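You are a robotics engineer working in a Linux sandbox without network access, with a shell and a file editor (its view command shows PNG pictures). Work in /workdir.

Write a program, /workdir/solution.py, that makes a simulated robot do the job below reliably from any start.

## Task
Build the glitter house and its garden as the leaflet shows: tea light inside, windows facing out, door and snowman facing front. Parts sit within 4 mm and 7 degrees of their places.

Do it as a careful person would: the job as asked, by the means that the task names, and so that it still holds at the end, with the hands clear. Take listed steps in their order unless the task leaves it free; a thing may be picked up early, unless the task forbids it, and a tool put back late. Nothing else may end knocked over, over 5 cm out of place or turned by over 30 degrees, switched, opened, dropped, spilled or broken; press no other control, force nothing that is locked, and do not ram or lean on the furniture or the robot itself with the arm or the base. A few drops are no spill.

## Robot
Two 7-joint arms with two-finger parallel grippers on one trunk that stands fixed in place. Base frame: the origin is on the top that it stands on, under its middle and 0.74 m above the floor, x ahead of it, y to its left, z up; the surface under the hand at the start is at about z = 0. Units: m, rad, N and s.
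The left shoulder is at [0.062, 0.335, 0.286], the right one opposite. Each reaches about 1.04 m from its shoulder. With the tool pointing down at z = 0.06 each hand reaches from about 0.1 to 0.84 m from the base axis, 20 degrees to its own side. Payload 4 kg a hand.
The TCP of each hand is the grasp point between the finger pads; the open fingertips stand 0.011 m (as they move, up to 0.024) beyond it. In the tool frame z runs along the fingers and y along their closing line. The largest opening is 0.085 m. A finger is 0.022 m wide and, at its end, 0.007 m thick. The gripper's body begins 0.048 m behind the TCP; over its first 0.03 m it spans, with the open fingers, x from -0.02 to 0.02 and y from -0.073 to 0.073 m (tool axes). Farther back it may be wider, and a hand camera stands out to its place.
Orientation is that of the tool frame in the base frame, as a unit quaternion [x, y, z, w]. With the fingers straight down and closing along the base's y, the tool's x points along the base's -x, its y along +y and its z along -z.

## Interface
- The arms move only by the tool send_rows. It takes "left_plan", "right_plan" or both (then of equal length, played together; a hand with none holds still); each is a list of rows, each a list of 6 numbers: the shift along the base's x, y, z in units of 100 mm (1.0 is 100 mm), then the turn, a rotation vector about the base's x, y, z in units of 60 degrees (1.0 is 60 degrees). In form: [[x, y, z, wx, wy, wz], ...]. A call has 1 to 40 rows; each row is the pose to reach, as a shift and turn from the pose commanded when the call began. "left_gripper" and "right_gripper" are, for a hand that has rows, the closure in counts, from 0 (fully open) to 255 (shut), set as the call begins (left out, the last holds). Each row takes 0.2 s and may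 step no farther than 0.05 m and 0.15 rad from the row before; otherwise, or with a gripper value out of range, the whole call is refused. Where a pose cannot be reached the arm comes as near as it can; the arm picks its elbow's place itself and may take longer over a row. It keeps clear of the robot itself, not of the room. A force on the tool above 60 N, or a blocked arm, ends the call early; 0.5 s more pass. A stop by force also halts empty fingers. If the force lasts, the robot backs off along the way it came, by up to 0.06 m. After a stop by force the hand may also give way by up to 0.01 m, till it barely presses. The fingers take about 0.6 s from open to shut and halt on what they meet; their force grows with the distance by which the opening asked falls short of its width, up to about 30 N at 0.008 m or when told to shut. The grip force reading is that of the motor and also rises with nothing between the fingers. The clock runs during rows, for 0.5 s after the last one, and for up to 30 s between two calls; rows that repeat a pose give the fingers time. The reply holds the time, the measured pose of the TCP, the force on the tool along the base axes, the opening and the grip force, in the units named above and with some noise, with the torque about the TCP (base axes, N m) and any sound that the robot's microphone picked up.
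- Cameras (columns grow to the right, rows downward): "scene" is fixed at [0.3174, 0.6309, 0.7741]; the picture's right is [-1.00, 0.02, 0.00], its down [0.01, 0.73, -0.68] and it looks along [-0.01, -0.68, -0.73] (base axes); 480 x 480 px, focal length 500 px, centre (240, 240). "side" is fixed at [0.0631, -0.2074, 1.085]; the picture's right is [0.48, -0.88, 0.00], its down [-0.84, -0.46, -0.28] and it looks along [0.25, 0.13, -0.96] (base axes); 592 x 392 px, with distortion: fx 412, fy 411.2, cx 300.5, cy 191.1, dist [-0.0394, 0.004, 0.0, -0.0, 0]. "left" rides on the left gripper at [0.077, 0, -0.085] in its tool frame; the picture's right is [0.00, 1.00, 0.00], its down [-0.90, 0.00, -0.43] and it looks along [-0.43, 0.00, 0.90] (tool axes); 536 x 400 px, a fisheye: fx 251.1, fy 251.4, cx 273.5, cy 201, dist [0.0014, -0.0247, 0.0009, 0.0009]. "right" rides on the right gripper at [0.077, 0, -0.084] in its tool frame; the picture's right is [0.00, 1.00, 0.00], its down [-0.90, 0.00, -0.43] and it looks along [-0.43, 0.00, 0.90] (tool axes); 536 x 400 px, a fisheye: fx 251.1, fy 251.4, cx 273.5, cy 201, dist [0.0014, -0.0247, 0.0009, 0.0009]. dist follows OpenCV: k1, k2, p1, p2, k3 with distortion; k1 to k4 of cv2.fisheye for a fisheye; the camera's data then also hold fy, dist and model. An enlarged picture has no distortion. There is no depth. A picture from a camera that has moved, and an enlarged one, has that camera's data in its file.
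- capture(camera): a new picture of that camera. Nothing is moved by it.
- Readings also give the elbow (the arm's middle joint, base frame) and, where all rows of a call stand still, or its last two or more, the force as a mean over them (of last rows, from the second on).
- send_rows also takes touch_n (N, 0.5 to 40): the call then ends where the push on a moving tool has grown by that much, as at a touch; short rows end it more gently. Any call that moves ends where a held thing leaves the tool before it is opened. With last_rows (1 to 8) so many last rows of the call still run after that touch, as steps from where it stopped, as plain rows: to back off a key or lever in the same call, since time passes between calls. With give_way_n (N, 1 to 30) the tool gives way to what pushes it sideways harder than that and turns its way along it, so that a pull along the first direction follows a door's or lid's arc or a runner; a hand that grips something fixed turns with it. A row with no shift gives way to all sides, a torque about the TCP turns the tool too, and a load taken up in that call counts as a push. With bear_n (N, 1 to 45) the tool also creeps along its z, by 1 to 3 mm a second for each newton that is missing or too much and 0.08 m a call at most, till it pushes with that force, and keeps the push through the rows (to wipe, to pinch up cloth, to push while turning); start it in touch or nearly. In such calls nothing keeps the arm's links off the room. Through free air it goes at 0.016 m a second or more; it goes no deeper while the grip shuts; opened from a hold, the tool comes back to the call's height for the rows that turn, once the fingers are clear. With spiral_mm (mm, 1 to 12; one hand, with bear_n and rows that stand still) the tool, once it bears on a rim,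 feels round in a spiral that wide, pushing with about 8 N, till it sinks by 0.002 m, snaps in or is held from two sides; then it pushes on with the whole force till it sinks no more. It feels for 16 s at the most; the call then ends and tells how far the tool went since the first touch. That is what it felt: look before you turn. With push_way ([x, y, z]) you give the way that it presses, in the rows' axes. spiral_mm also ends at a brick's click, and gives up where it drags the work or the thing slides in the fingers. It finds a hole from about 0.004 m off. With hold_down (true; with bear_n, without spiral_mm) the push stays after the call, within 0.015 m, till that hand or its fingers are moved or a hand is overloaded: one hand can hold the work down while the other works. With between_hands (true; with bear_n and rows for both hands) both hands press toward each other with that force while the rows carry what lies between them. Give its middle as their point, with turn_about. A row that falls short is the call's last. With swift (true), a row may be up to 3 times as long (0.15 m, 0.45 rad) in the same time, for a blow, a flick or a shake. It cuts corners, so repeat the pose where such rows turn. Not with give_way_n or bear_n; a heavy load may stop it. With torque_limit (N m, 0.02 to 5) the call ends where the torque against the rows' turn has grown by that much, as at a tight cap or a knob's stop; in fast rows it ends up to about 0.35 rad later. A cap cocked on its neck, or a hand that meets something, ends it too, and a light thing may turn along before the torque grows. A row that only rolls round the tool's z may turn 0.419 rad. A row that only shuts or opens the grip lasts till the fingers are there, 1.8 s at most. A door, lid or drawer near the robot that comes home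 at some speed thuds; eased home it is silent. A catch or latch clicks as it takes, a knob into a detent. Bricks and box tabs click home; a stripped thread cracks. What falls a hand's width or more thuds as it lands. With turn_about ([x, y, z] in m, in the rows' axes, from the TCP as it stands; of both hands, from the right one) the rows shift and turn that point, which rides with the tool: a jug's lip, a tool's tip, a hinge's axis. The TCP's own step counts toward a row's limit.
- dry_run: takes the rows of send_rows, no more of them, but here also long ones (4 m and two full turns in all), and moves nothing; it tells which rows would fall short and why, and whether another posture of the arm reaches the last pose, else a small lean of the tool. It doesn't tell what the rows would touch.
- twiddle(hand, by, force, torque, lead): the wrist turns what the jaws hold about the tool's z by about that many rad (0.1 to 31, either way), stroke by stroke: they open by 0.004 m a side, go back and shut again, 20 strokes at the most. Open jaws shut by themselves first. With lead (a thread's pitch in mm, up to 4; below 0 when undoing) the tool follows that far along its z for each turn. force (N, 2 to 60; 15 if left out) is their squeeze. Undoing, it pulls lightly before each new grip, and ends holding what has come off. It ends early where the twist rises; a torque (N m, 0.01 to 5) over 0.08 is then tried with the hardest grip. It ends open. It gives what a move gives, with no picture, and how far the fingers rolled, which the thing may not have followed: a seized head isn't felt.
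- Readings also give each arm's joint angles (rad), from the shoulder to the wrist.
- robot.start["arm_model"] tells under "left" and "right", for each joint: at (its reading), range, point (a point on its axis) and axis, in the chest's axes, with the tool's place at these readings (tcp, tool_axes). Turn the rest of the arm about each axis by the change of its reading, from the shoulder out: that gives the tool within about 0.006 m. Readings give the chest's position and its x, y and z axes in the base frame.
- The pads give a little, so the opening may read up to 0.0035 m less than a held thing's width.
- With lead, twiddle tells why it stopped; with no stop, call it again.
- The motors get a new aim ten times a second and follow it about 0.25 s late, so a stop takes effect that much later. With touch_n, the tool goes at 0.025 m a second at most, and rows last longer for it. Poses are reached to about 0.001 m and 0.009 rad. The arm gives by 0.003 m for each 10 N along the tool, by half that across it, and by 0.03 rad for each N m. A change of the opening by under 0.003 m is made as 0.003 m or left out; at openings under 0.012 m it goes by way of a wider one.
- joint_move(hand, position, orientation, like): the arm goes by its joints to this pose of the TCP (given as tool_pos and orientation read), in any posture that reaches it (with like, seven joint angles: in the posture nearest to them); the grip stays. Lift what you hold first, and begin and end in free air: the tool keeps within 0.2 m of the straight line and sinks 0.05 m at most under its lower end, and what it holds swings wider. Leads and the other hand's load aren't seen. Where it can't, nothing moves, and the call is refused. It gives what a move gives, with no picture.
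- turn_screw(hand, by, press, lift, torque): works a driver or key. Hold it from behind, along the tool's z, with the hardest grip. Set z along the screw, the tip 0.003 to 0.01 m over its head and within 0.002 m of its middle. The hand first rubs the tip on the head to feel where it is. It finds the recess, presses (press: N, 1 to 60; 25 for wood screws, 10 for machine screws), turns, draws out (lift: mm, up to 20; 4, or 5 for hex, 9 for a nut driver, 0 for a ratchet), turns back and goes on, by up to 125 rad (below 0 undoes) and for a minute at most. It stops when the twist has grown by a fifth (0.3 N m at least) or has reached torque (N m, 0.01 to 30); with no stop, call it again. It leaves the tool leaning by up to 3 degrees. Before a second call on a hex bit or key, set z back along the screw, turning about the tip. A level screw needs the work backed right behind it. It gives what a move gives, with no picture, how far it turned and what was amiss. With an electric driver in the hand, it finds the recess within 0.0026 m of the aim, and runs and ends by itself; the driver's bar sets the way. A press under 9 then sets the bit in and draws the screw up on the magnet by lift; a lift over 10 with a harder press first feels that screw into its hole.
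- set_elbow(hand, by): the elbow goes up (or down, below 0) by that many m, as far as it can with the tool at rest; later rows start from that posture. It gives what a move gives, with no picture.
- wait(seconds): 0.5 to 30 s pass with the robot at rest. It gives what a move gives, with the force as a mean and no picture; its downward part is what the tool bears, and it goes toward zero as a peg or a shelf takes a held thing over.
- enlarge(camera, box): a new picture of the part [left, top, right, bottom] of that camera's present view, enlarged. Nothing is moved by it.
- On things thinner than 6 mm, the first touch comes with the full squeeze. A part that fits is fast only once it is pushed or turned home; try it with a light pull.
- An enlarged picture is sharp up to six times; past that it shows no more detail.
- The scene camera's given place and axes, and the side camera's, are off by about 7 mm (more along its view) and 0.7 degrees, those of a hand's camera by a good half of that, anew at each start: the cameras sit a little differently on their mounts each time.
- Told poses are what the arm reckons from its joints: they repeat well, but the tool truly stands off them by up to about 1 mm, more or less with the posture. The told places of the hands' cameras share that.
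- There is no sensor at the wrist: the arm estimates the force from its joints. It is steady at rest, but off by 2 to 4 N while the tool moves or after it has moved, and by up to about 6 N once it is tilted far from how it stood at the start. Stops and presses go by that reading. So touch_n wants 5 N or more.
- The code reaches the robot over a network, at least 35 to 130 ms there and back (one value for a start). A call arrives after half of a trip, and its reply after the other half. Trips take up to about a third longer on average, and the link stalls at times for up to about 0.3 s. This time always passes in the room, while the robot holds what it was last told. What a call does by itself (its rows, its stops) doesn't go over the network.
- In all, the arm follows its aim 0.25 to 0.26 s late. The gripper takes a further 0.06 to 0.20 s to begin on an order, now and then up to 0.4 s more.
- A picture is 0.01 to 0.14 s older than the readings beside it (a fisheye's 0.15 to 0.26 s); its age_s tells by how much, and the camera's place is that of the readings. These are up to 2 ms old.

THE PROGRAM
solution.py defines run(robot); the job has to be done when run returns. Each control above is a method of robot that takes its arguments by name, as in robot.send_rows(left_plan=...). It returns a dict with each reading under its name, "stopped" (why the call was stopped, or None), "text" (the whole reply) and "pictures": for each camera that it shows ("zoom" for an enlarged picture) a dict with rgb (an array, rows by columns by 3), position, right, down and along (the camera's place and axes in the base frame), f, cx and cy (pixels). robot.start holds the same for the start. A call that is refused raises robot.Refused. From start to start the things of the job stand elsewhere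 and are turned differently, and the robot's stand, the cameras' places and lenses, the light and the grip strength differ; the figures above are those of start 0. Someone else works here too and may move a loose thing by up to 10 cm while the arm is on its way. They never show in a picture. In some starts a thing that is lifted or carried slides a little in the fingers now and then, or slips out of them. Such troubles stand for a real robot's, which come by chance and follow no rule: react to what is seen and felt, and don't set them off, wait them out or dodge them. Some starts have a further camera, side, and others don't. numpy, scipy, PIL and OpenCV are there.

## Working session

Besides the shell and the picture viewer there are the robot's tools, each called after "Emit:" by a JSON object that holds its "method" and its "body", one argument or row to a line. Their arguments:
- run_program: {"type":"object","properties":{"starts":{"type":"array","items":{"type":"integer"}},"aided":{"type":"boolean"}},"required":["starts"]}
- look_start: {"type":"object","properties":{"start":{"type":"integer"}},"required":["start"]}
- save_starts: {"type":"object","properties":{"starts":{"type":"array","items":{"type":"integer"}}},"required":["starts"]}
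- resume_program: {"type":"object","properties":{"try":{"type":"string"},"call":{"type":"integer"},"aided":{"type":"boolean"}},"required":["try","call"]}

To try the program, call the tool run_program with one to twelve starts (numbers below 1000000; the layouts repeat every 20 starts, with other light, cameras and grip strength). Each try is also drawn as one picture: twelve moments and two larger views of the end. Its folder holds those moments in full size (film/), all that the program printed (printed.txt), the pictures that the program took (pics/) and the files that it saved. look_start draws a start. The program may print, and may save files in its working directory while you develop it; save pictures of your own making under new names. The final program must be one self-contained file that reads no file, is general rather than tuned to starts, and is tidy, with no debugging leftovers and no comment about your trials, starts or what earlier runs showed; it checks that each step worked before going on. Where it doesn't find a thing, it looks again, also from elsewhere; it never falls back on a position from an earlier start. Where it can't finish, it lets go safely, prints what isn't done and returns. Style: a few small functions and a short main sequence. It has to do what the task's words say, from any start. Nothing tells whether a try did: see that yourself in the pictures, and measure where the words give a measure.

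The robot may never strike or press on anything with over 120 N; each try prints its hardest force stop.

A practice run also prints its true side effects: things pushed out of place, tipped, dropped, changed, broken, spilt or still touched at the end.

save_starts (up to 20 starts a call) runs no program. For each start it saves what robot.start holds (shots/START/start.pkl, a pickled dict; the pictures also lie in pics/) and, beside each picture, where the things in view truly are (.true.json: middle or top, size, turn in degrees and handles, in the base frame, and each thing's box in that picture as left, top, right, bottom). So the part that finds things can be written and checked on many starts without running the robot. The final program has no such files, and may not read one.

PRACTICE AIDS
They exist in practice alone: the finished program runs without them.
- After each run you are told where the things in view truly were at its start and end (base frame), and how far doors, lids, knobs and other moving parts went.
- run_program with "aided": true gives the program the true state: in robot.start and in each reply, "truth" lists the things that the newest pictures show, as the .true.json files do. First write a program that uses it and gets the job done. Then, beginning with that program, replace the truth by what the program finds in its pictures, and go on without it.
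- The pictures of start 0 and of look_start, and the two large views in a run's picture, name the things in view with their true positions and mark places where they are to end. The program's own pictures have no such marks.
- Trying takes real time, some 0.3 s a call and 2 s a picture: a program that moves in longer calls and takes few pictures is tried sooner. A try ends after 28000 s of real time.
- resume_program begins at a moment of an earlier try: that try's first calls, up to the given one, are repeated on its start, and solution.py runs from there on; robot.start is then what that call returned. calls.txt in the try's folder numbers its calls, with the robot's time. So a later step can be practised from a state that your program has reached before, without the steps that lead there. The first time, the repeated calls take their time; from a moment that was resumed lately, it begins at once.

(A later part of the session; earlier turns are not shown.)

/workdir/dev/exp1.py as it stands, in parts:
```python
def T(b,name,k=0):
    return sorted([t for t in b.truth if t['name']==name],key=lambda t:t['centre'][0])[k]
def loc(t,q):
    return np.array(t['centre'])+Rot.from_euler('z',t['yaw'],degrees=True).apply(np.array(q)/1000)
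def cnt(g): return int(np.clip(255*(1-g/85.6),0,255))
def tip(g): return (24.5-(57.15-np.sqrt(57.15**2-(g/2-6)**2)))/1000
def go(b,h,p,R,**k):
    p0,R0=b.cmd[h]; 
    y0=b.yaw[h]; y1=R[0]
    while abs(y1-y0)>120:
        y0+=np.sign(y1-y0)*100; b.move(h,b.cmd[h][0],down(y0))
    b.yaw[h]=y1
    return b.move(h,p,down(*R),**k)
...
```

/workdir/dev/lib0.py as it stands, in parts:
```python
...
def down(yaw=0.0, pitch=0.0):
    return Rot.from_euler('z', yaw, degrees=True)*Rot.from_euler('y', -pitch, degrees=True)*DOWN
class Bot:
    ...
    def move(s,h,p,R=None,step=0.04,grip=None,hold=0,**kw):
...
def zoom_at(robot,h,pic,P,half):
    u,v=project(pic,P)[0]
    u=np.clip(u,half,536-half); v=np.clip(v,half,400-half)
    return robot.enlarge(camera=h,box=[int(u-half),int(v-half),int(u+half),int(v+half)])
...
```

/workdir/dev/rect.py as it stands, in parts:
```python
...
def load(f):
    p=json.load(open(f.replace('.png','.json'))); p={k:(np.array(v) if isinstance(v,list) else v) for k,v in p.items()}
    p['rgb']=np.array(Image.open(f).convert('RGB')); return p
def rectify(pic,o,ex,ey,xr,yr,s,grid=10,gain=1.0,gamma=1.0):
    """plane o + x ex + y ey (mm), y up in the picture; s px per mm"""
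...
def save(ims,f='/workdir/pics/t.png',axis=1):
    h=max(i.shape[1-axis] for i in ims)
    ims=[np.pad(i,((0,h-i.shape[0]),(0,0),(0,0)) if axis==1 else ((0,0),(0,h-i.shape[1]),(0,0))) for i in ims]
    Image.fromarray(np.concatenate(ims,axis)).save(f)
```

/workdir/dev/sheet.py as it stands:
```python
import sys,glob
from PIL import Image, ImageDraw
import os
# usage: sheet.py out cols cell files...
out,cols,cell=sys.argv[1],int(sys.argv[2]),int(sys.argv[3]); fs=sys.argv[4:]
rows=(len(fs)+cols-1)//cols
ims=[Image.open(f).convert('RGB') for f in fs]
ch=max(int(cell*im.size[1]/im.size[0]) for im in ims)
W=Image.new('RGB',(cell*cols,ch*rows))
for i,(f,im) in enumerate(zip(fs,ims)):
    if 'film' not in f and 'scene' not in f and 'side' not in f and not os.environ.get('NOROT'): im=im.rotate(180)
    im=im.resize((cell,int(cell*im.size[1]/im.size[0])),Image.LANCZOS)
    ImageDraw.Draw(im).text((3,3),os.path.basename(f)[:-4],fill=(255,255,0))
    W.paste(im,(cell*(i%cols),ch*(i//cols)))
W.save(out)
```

Emit:
{"method": "run_program", "body": {
  "starts": [7],
  "aided": true
}}

```text
start 7: the program ran to its end; ended at 337 s after 220 calls; force stops 0; side effects: none; picture: runs/006_start7/film.png
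truly, at the start (base frame, m): snowy base middle [0.309, 0.018, 0.013], turned -90.0 degrees; battery tea light middle [0.258, 0.213, 0.037], turned 19.0 degrees; door wall middle [0.367, 0.351, 0.066], turned -86.0 degrees; back wall middle [0.423, 0.355, 0.066], turned -86.0 degrees; side wall middle [0.378, 0.24, 0.042], turned -86.0 degrees; side wall middle [0.43, 0.243, 0.042], turned -86.0 degrees; house roof middle [0.404, -0.351, 0.059], turned -152.0 degrees; green tree half middle [0.253, -0.227, 0.057], turned -90.0 degrees; teal tree half middle [0.365, -0.227, 0.057], turned -90.0 degrees; green tree half middle [0.309, -0.227, 0.057], turned -90.0 degrees; teal tree half middle [0.421, -0.227, 0.057], turned -90.0 degrees; picket fence middle [0.256, 0.344, 0.029], turned -86.0 degrees; picket fence middle [0.311, 0.348, 0.029], turned -86.0 degrees; snowman body middle [0.285, -0.443, 0.025], turned 152.0 degrees; snowman head middle [0.178, -0.4, 0.015], turned 128.0 degrees; street lamp middle [0.263, -0.383, 0.053], turned -90.0 degrees
truly, at the end (base frame, m): snowy base middle [0.309, 0.018, 0.013], turned -90.0 degrees; battery tea light middle [0.341, 0.017, 0.04], turned 19.0 degrees; door wall middle [0.303, 0.018, 0.067], turned -90.0 degrees; back wall middle [0.375, 0.018, 0.067], turned 90.0 degrees; side wall middle [0.341, -0.025, 0.043], turned 0.0 degrees; side wall middle [0.342, 0.06, 0.043], turned 180.0 degrees; house roof middle [0.341, 0.018, 0.115], turned -90.0 degrees; green tree half middle [0.253, -0.227, 0.057], turned -90.0 degrees; teal tree half middle [0.342, -0.083, 0.058], turned 180.0 degrees; green tree half middle [0.343, -0.083, 0.058], turned -90.0 degrees; teal tree half middle [0.421, -0.227, 0.057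], turned -90.0 degrees; picket fence middle [0.256, 0.344, 0.029], turned -86.0 degrees; picket fence middle [0.239, 0.098, 0.036], turned -90.0 degrees; snowman body middle [0.285, -0.443, 0.025], turned 152.0 degrees; snowman head middle [0.178, -0.4, 0.015], turned 128.0 degrees; street lamp middle [0.281, -0.05, 0.054], turned -90.0 degrees
ift pos [0.309, -0.2259, 0.1304] F [-2.47, -2.29, 0.2] M [0.33, -0.4, 0.05] gap 0.0026 gf 26.6 
 hover pos [0.3424, -0.0814, 0.1282] F [-0.48, -2.21, 0.73] M [0.35, -0.03, 0.14] gap 0.0026 gf 27.3 
 aim [ 0.343  -0.082   0.1123] down pos [0.3426, -0.0814, 0.1108] F [-0.9, -1.8, 3.9] M [0.13, -0.11, 0.23] gap 0.0026 gf 27.6 
 -> green tree half [245. -56.  57.] 0.0 0 base [0.309, 0.018, 0.013] -90.0
 -> green tree half [100.  35.  58.] 0.0 2 base [0.309, 0.018, 0.013] -90.0
teal tree half
 grip pos [0.3649, -0.2262, 0.12] F [-0.78, -1.77, 2.4] M [0.25, -0.2, 0.24] gap 0.0026 gf 27.3 
 lift pos [0.365, -0.2266, 0.1405] F [0.69, -1.7, 1.81] M [0.26, 0.15, 0.03] gap 0.0026 gf 27.3 
 hover pos [0.3426, -0.0813, 0.1882] F [0.44, -2.78, -0.63] M [0.46, 0.01, 0.1] gap 0.0026 gf 27.3 
STOP stopped in row 14 (right hand): the force on the tool changed by as much as was asked; the commanded pose now lies on the row's line, as far along as the tool got 0.0127
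 aim [ 0.343  -0.082   0.1223] down pos [0.3433, -0.0818, 0.133] F [1.0, -2.0, 2.9] M [0.28, 0.08, 0.17] gap 0.0026 gf 27.4 
 -> teal tree half [101.  33.  58.] 270.0 0 base [0.309, 0.018, 0.013] -90.0
 -> teal tree half [245. 112.  57.] 0.0 0 base [0.309, 0.018, 0.013] -90.0
lamp
 grip pos [0.2672, -0.3816, 0.0983] F [-0.45, -1.62, 0.64] M [0.16, -0.1, 0.13] gap 0.0195 gf 31.9 
 lift pos [0.2671, -0.3821, 0.1185] F [1.32, -2.16, 1.12] M [0.29, 0.17, -0.22] gap 0.0195 gf 31.9 
 hover pos [0.2847, -0.0494, 0.1172] F [-0.37, -2.78, -0.72] M [0.56, -0.07, 0.12] gap 0.0195 gf 31.7 
 aim [ 0.2861 -0.05    0.1009] down pos [0.2853, -0.0487, 0.0994] F [0.0, -1.7, 2.4] M [0.27, 0.03, 0.04] gap 0.0195 gf 31.8 
 -> street lamp [ 68. -28.  54.] 0.0 0 base [0.309, 0.018, 0.013] -90.0
picket fence
 grip pos [0.3107, 0.3481, 0.062] F [-1.13, -0.1, 0.13] M [0.14, -0.21, 0.11] gap 0.0026 gf 27.0 
 lift pos [0.3107, 0.3484, 0.0827] F [-1.23, 0.37, -0.98] M [0.0, -0.21, -0.1] gap 0.0026 gf 27.6 
 hover pos [0.2387, 0.0965, 0.0803] F [0.1, -0.59, -0.34] M [0.11, -0.14, 0.12] gap 0.0026 gf 26.8 
STOP stopped in row 3 (left hand): the force on the tool changed by as much as was asked; the commanded pose now lies on the row's line, as far along as the tool got 0.014
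 aim [0.239  0.096  0.0633] down pos [0.2394, 0.0957, 0.0753] F [-0.7, 0.4, 0.2] M [-0.08, -0.17, 0.04] gap 0.0026 gf 26.9 
 -> picket fence [-326.  -53.   29.] 4.0 0 base [0.309, 0.018, 0.013] -90.0
 -> picket fence [-80. -70.  36.] 0.0 8 base [0.309, 0.018, 0.013] -90.0
```

```bash
cd /workdir; head -42 runs/006_start7/printed.txt | cut -c1-170; ls runs/006_start7/pics/*zoom.png | xargs -n1 basename | tr '\n' ' '
```

```text
tea
 grip pos [0.2579, 0.2126, 0.049] F [0.09, 0.39, 0.78] M [-0.03, -0.02, 0.14] gap 0.0373 gf 31.5 
 lift pos [0.2576, 0.213, 0.0692] F [-1.02, 0.01, -1.8] M [-0.01, -0.07, -0.08] gap 0.0373 gf 31.5 
 hover pos [0.3413, 0.0184, 0.0678] F [-0.2, 0.76, -0.35] M [-0.15, -0.11, -0.05] gap 0.0373 gf 31.4 
 aim [0.341 0.018 0.051] down pos [0.3416, 0.0181, 0.0521] F [-0.4, 2.3, 7.1] M [-0.09, 0.11, -0.05] gap 0.0373 gf 31.6 
 -> battery tea light [ 1. 32. 40.] 109.0 0 base [0.309, 0.018, 0.013] -90.0
back wall
 grip pos [0.4235, 0.3552, 0.1245] F [-0.6, 0.72, 0.34] M [-0.13, 0.06, 0.03] gap 0.0033 gf 26.7 
 lift pos [0.4235, 0.3551, 0.1445] F [-0.18, -0.46, -1.83] M [0.05, 0.05, -0.04] gap 0.0033 gf 27.1 
 hover pos [0.3756, 0.0177, 0.1426] F [0.16, 0.19, -0.8] M [-0.11, -0.02, 0.11] gap 0.0033 gf 26.9 
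STOP stopped in row 3 (left hand): the force on the tool changed by as much as was asked; the commanded pose now lies on the row's line, as far along as the tool got 0.01
 aim [0.375  0.018  0.1263] down pos [0.3758, 0.0185, 0.1381] F [-1.3, -0.5, 0.3] M [0.03, -0.29, -0.02] gap 0.0033 gf 26.5 
 -> back wall [ 1. 66. 67.] 180.0 0 base [0.309, 0.018, 0.013] -90.0
door wall
 grip pos [0.3707, 0.3513, 0.1243] F [-0.58, 0.05, 0.9] M [-0.03, -0.18, 0.06] gap 0.0033 gf 26.7 
 lift pos [0.3709, 0.3512, 0.1445] F [0.12, 0.82, -1.33] M [-0.15, 0.03, 0.01] gap 0.0033 gf 26.7 
 hover pos [0.3064, 0.0181, 0.1424] F [-0.62, -0.02, -1.44] M [-0.07, -0.18, -0.11] gap 0.0033 gf 26.7 
 aim [0.307  0.018  0.1263] down pos [0.3069, 0.0177, 0.1251] F [0.2, 0.0, 3.7] M [0.1, -0.16, -0.01] gap 0.0026 gf 26.7 
 -> door wall [-0. -5. 67.] 0.0 1 base [0.309, 0.018, 0.013] -90.0
side wall
 grip pos [0.3777, 0.2399, 0.0844] F [0.54, -0.63, 0.7] M [0.07, -0.15, 0.09] gap 0.0026 gf 26.7 
 lift pos [0.3776, 0.2394, 0.1044] F [-0.76, 0.5, -1.47] M [-0.1, 0.04, -0.08] gap 0.0026 gf 27.0 
 hover pos [0.3405, -0.0245, 0.102] F [0.33, 0.24, 0.36] M [-0.22, 0.0, 0.12] gap 0.0026 gf 27.0 
 aim [ 0.341  -0.0245  0.0863] down pos [0.3412, -0.0245, 0.0851] F [1.1, 0.3, 1.7] M [-0.17, -0.27, -0.02] gap 0.0026 gf 27.5 
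 -> side wall [43. 32. 43.] 90.0 0 base [0.309, 0.018, 0.013] -90.0
 -> side wall [-225.  121.   42.] 4.0 0 base [0.309, 0.018, 0.013] -90.0
side wall
 grip pos [0.4298, 0.2424, 0.0847] F [0.7, -0.28, -0.62] M [0.01, 0.0, -0.03] gap 0.0026 gf 27.2 
 lift pos [0.4294, 0.2428, 0.1044] F [-0.13, 0.25, -1.17] M [0.08, -0.01, -0.06] gap 0.0026 gf 26.9 
 hover pos [0.3402, 0.0599, 0.1012] F [-1.02, -0.23, -0.64] M [0.0, -0.3, 0.14] gap 0.0026 gf 27.1 
STOP stopped in row 4 (left hand): the force on the tool changed by as much as was asked; the commanded pose now lies on the row's line, as far along as the tool got 0.00
 aim [0.341  0.0605 0.0863] down pos [0.3407, 0.0599, 0.0855] F [-1.4, 0.8, 1.3] M [-0.01, -0.17, 0.06] gap 0.0026 gf 26.6 
 -> side wall [43. 32. 43.] 90.0 0 base [0.309, 0.018, 0.013] -90.0
 -> side wall [-42.  33.  43.] 270.0 0 base [0.309, 0.018, 0.013] -90.0
roof
 grip pos [0.3888, -0.3684, 0.1061] F [-0.78, -1.97, 0.32] M [0.15, -0.11, 0.21] gap 0.0195 gf 31.7 
 lift pos [0.3889, -0.3679, 0.1259] F [-0.46, -1.72, -0.21] M [0.29, -0.03, -0.05] gap 0.0195 gf 31.6 
 hover pos [0.3487, -0.0034, 0.1737] F [-0.43, -1.54, 0.08] M [0.28, -0.11, 0.14] gap 0.0195 gf 31.7 
STOP stopped in row 4 (right hand): the force on the tool changed by as much as was asked; the commanded pose now lies on the row's line, as far along as the tool got 0.0
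 aim [ 0.349  -0.003   0.1574] down pos [0.3494, -0.004, 0.162] F [-1.3, -2.8, 4.4] M [0.23, -0.17, 0.15] gap 0.0195 gf 31.5 
 -> house roof [  0.  32. 115.] 0.0 0 base [0.309, 0.018, 0.013] -90.0
green tree half
012_zoom.png 016_zoom.png 022_zoom.png 038_zoom.png 042_zoom.png 051_zoom.png 069_zoom.png 072_zoom.png 075_zoom.png 081_zoom.png 096_zoom.png 100_zoom.png 107_zoom.png 124_zoom.png 142_zoom.png 146_zoom.png 148_zoom.png 154_zoom.png 168_zoom.png 171_zoom.png 177_zoom.png 191_zoom.png 195_zoom.png 201_zoom.png 217_zoom.png 220_zoom.png 222_zoom.png 228_zoom.png 243_zoom.png 246_zoom.png 252_zoom.png 
```

View /workdir/runs/006_start7/film/11_337s.png

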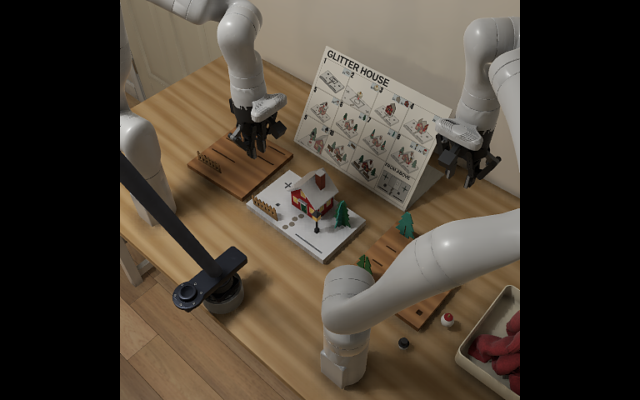

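```bash
cd /workdir; python3 -c "
import sys; sys.path.insert(0,'dev')
from rect import *
d='runs/006_start7/pics/'
L=[0.36,0.14,0.30];R=[0.36,-0.14,0.30]
ex=[1,0,0];ez=[0,0,1]
a=[rectify(load(d+'042_zoom.png'),L,ex,ez,(-55,55),(-125,0),5,gamma=0.7),
rectify(load(d+'072_zoom.png'),L,ex,ez,(-55,55),(-125,0),5,gamma=0.7),
rectify(load(d+'171_zoom.png'),R,ex,ez,(-38,38),(-115,10),5,gamma=0.7),
rectify(load(d+'195_zoom.png'),R,ex,ez,(-38,38),(-120,5),5,gamma=0.7)]
b=[rectify(load(d+'146_zoom.png'),R,ex,ez,(-65,65),(-100,5),4.5,gamma=0.7),
rectify(load(d+'148_zoom.png'),R,ex,ez,(-65,65),(-100,5),4.5,gamma=0.7),
rectify(load(d+'220_zoom.png'),R,ex,ez,(-25,35),(-100,5),4.5,gamma=0.7),
rectify(load(d+'246_zoom.png'),L,ex,ez,(-50,50),(-80,25),4.2,gamma=0.7)]
save(a,'pics/a.png');save(b,'pics/b.png')
save([np.array(Image.open('pics/a.png')),np.array(Image.open('pics/b.png'))],axis=0)
"
```

```text
(no output)
```

View /workdir/pics/t.png

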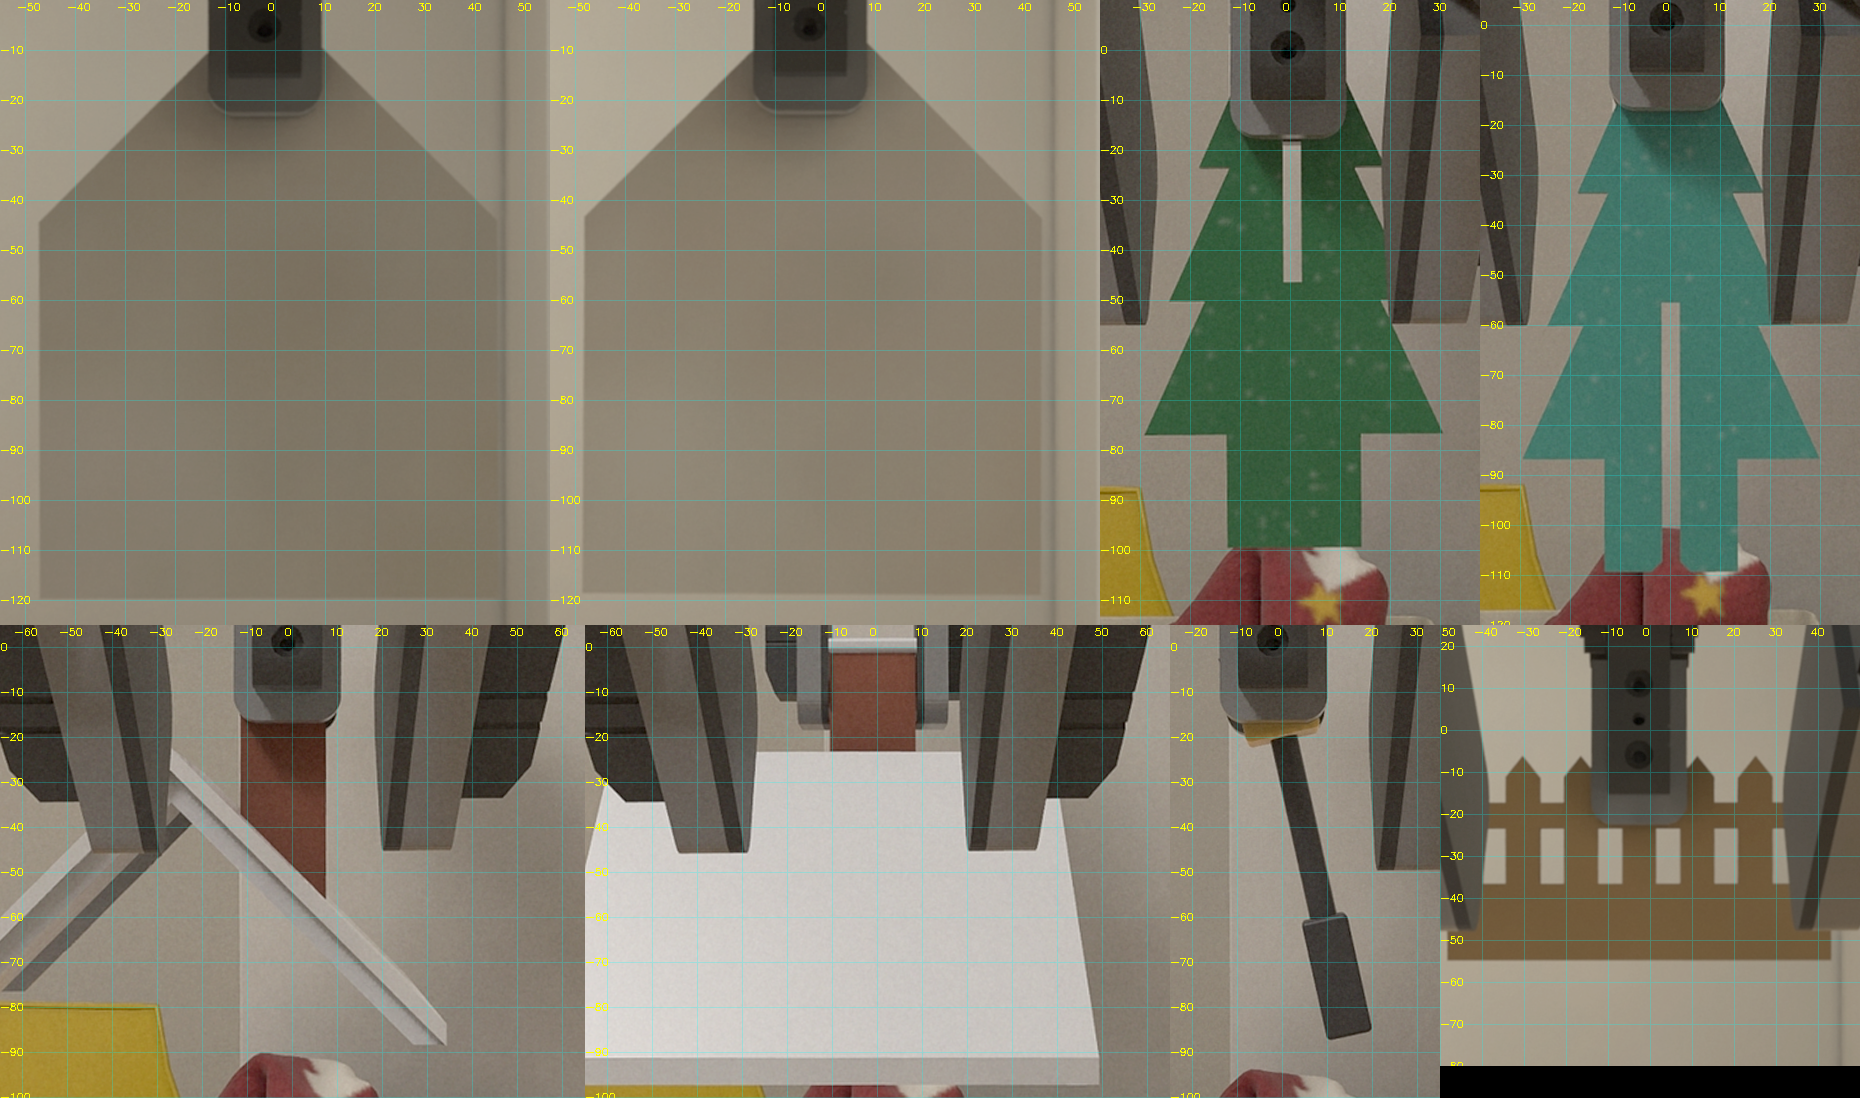

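```bash
cd /workdir; d=runs/006_start7/pics; python3 dev/sheet.py pics/t.png 5 384 $(for n in 012 016 022 038 051 081 107 142 154 168 177 201 217 228 252; do echo $d/${n}_zoom.png; done)
```

```text
(no output)
```

View /workdir/pics/t.png

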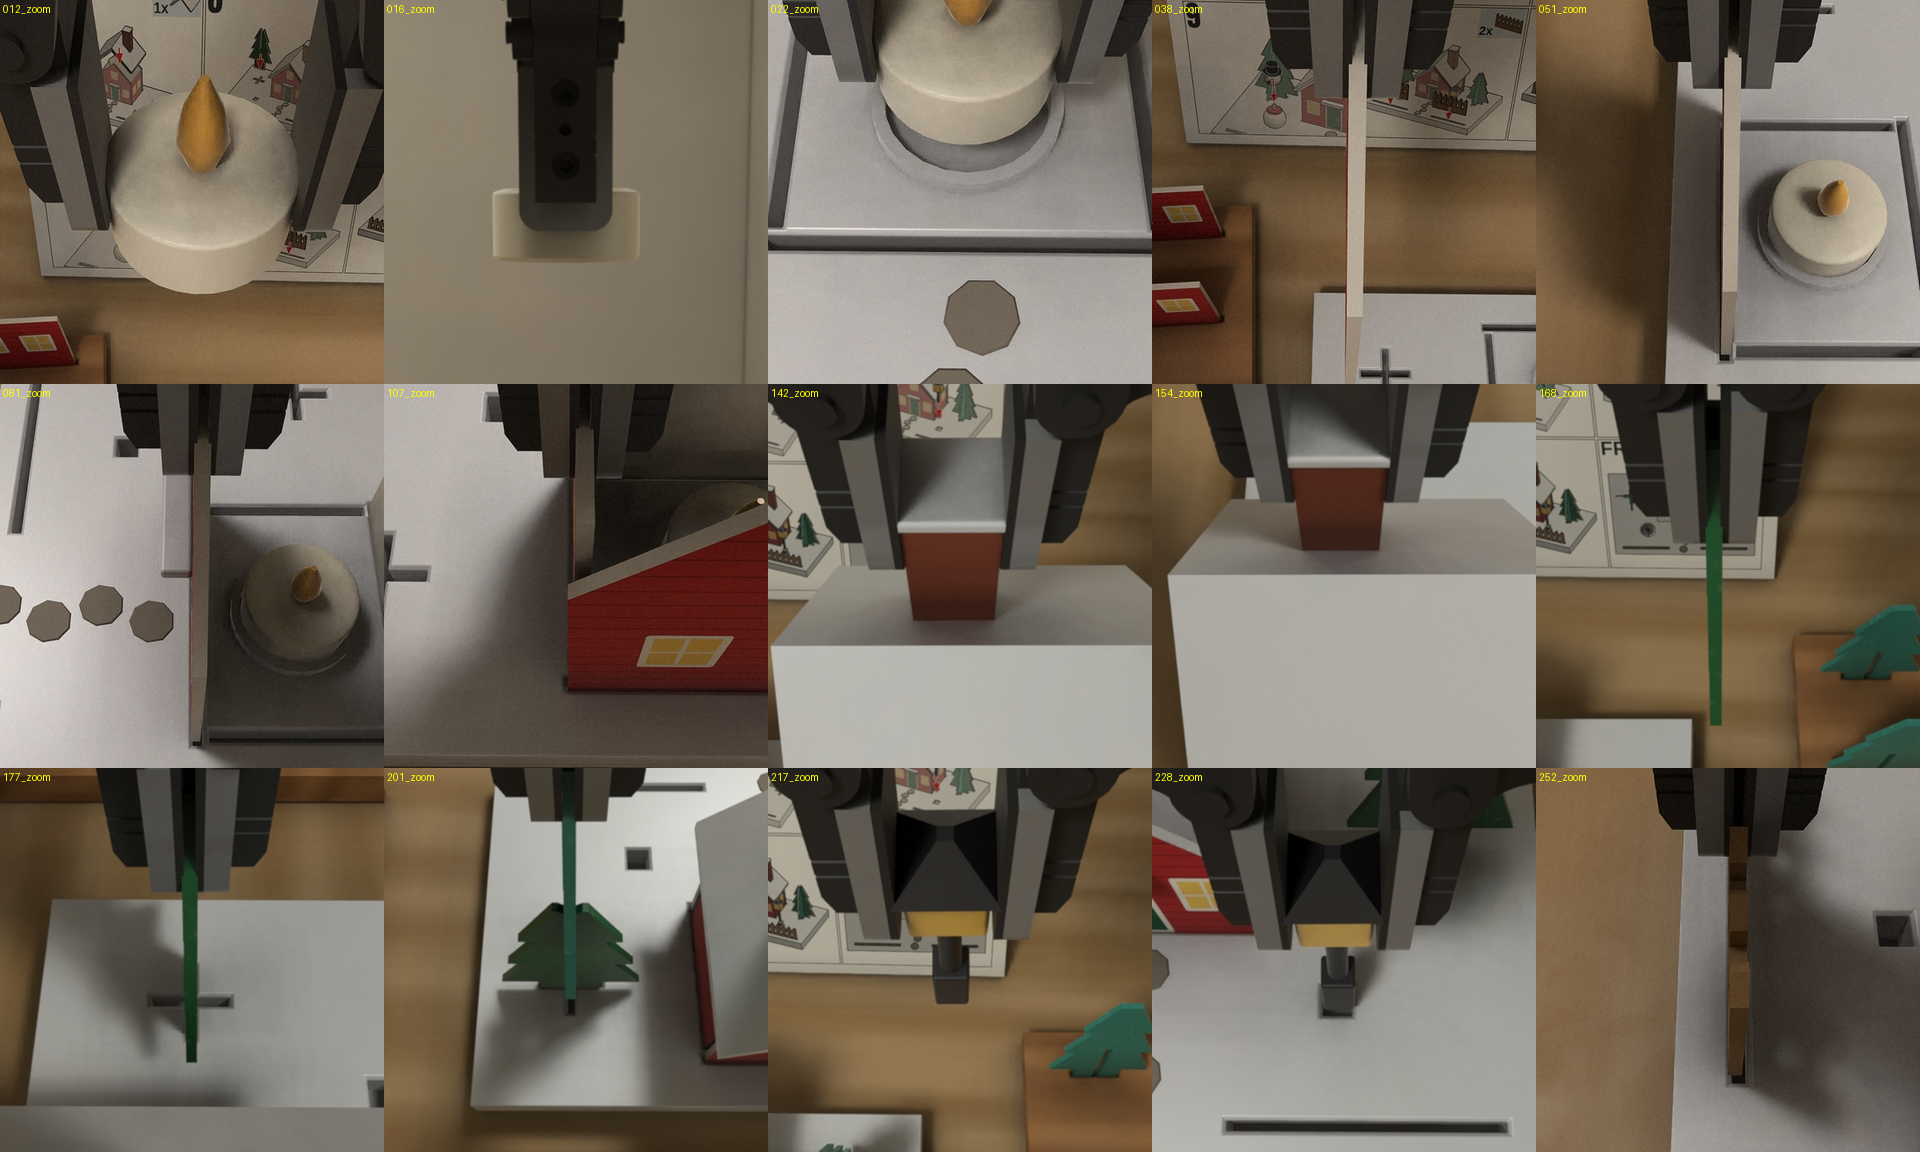

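```bash
cd /workdir
cat >> dev/lib0.py <<'EOF'
MOUNT={}
def campic(b,h):
    """camera data of hand h at the commanded pose"""
    s=b.r.start; pic=s['pictures'][h]; R0=Rot.from_quat(s[h+'_orientation']); p,R=b.cmd[h]; D=R*R0.inv()
    out=dict(pic); out['position']=p+D.apply(pic['position']-np.array(s[h+'_tool_pos']))
    for k in ('right','down','along'): out[k]=D.apply(pic[k])
    return out
EOF
sed -n '1,/^def show/p' dev/exp1.py | head -n -1 > dev/exp_common.py
cat > dev/exp2.py <<'EOF'
def rel(r,h,name,p):
    ts=[t for t in r['truth'] if t['name']==name]
    if not ts: return 'unseen'
    tp=np.array(r[h+'_tool_pos']); t=min(ts,key=lambda t:np.linalg.norm(np.array(t['centre'])-tp))
    return f"{np.round(Rot.from_quat(r[h+'_orientation']).inv().apply(np.array(t['centre'])-tp)*1000,0)} T{t['tilt']} g{r[h+'_finger_gap']}"
def run(robot):
    b=Bot(robot); b.truth=robot.start['truth']; b.yaw={'left':0,'right':0}; log=[]
    for h,s,like in (('left',1,[-0.3,0.3,-0.6,1.7,0.2,1.2,2.6]),('right',-1,[-0.5,0.5,-1.0,1.7,0.4,1.2,2.5])):
        r=robot.joint_move(hand=h,position=[0.38,s*0.33,0.33],orientation=[0,1,0,0],like=like); b.cmd[h]=(np.array([0.38,s*0.33,0.33]),down(0)); print(h,r[h+'_joint angles'],r['t'])
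    def shot(h,tag,P=None,half=0):
        r=zoom_at(robot,h,campic(b,h),P,half) if half else robot.capture(camera=h)
        pic=r['pictures']['zoom' if half else h]; log.append((h,tag,pic,b.last[h+'_joint angles'],b.last[h+'_tool_pos'],b.last[h+'_orientation']))
    for h,s,views in (('right',-1,(([0.42,-0.36,0.33],0,-10),([0.33,-0.5,0.30],-150,10),([0.36,-0.33,0.33],-180,0),([0.28,-0.12,0.30],-150,10))),('left',1,(([0.40,0.3,0.33],0,-10),([0.40,0.02,0.33],0,-10),([0.3,0.15,0.3],170,0)))):
        for p,y,pt in views:
            p=list(p)
            if h=='right' and p[1]==-0.5: y=-200
            r=go(b,h,p,(y,pt),step=0.05,hold=1); shot(h,'survey'); print(h,p,y,r[h+'_joint angles'],r[h+'_elbow'])
        go(b,h,[0.36,s*0.42,0.33],(s*90,0),step=0.05)
    B=T(b,'snowy base'); c=np.array(B['centre']); c[2]=0.02
    for h,s in (('right',-1),('left',1)):
        for y,pt,z in ((0,0,0.17),(90,0,0.17),(180,0,0.17),(270,0,0.17),(135,25,0.15),(45,-25,0.19)):
            R=down(s*y,pt); al=R.apply([-0.43,0,0.9]); cam=c-al*(z+0.06)/-al[2]; p=cam-R.apply([0.077,0,-0.085])
            r=go(b,h,p,(s*y,pt),step=0.05,hold=1); shot(h,'calib',c,150); print(h,np.round(p,2),y,r[h+'_joint angles'],r[h+'_elbow'])
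        go(b,h,[0.36,s*0.42,0.33],(s*90,0),step=0.05)
    pickle.dump(log,open('log.pkl','wb'))
    h='left'
    for name,k,depth in (('back wall',0,25),('side wall',1,18),('door wall',0,25),('side wall',0,18)):
        t=T(b,name,k); y=t['yaw']+180
        c=loc(t,[0,4 if name=='door wall' else 0,0]); c[2]=t['foot_top_z'][1]-depth/1000; p=c+[0,0,tip(3)]
        go(b,h,[p[0],p[1],0.2],(y,0),grip=cnt(25),step=0.05); b.move(h,p,step=0.03,hold=1); r=b.move(h,p,grip=255,hold=3); out=[rel(r,h,name,p)]
        for q,yy in (([p[0],p[1],0.27],y),([0.36,0.0,0.27],y+90),([p[0],p[1],0.27],y),(p+[0,0,0.016],y)):
            r=go(b,h,q,(yy,0),step=0.05); out.append(rel(r,h,name,p)+(' STOP' if r['stopped'] else ''))
        print(name,' | '.join(out))
        b.move(h,p+[0,0,0.002],step=0.005,touch_n=8); b.move(h,b.cmd[h][0],grip=cnt(25),hold=2); b.move(h,[p[0],p[1],0.2],step=0.05)
EOF
cat dev/lib0.py dev/exp_common.py dev/exp2.py > solution.py
```

```text
(no output)
```

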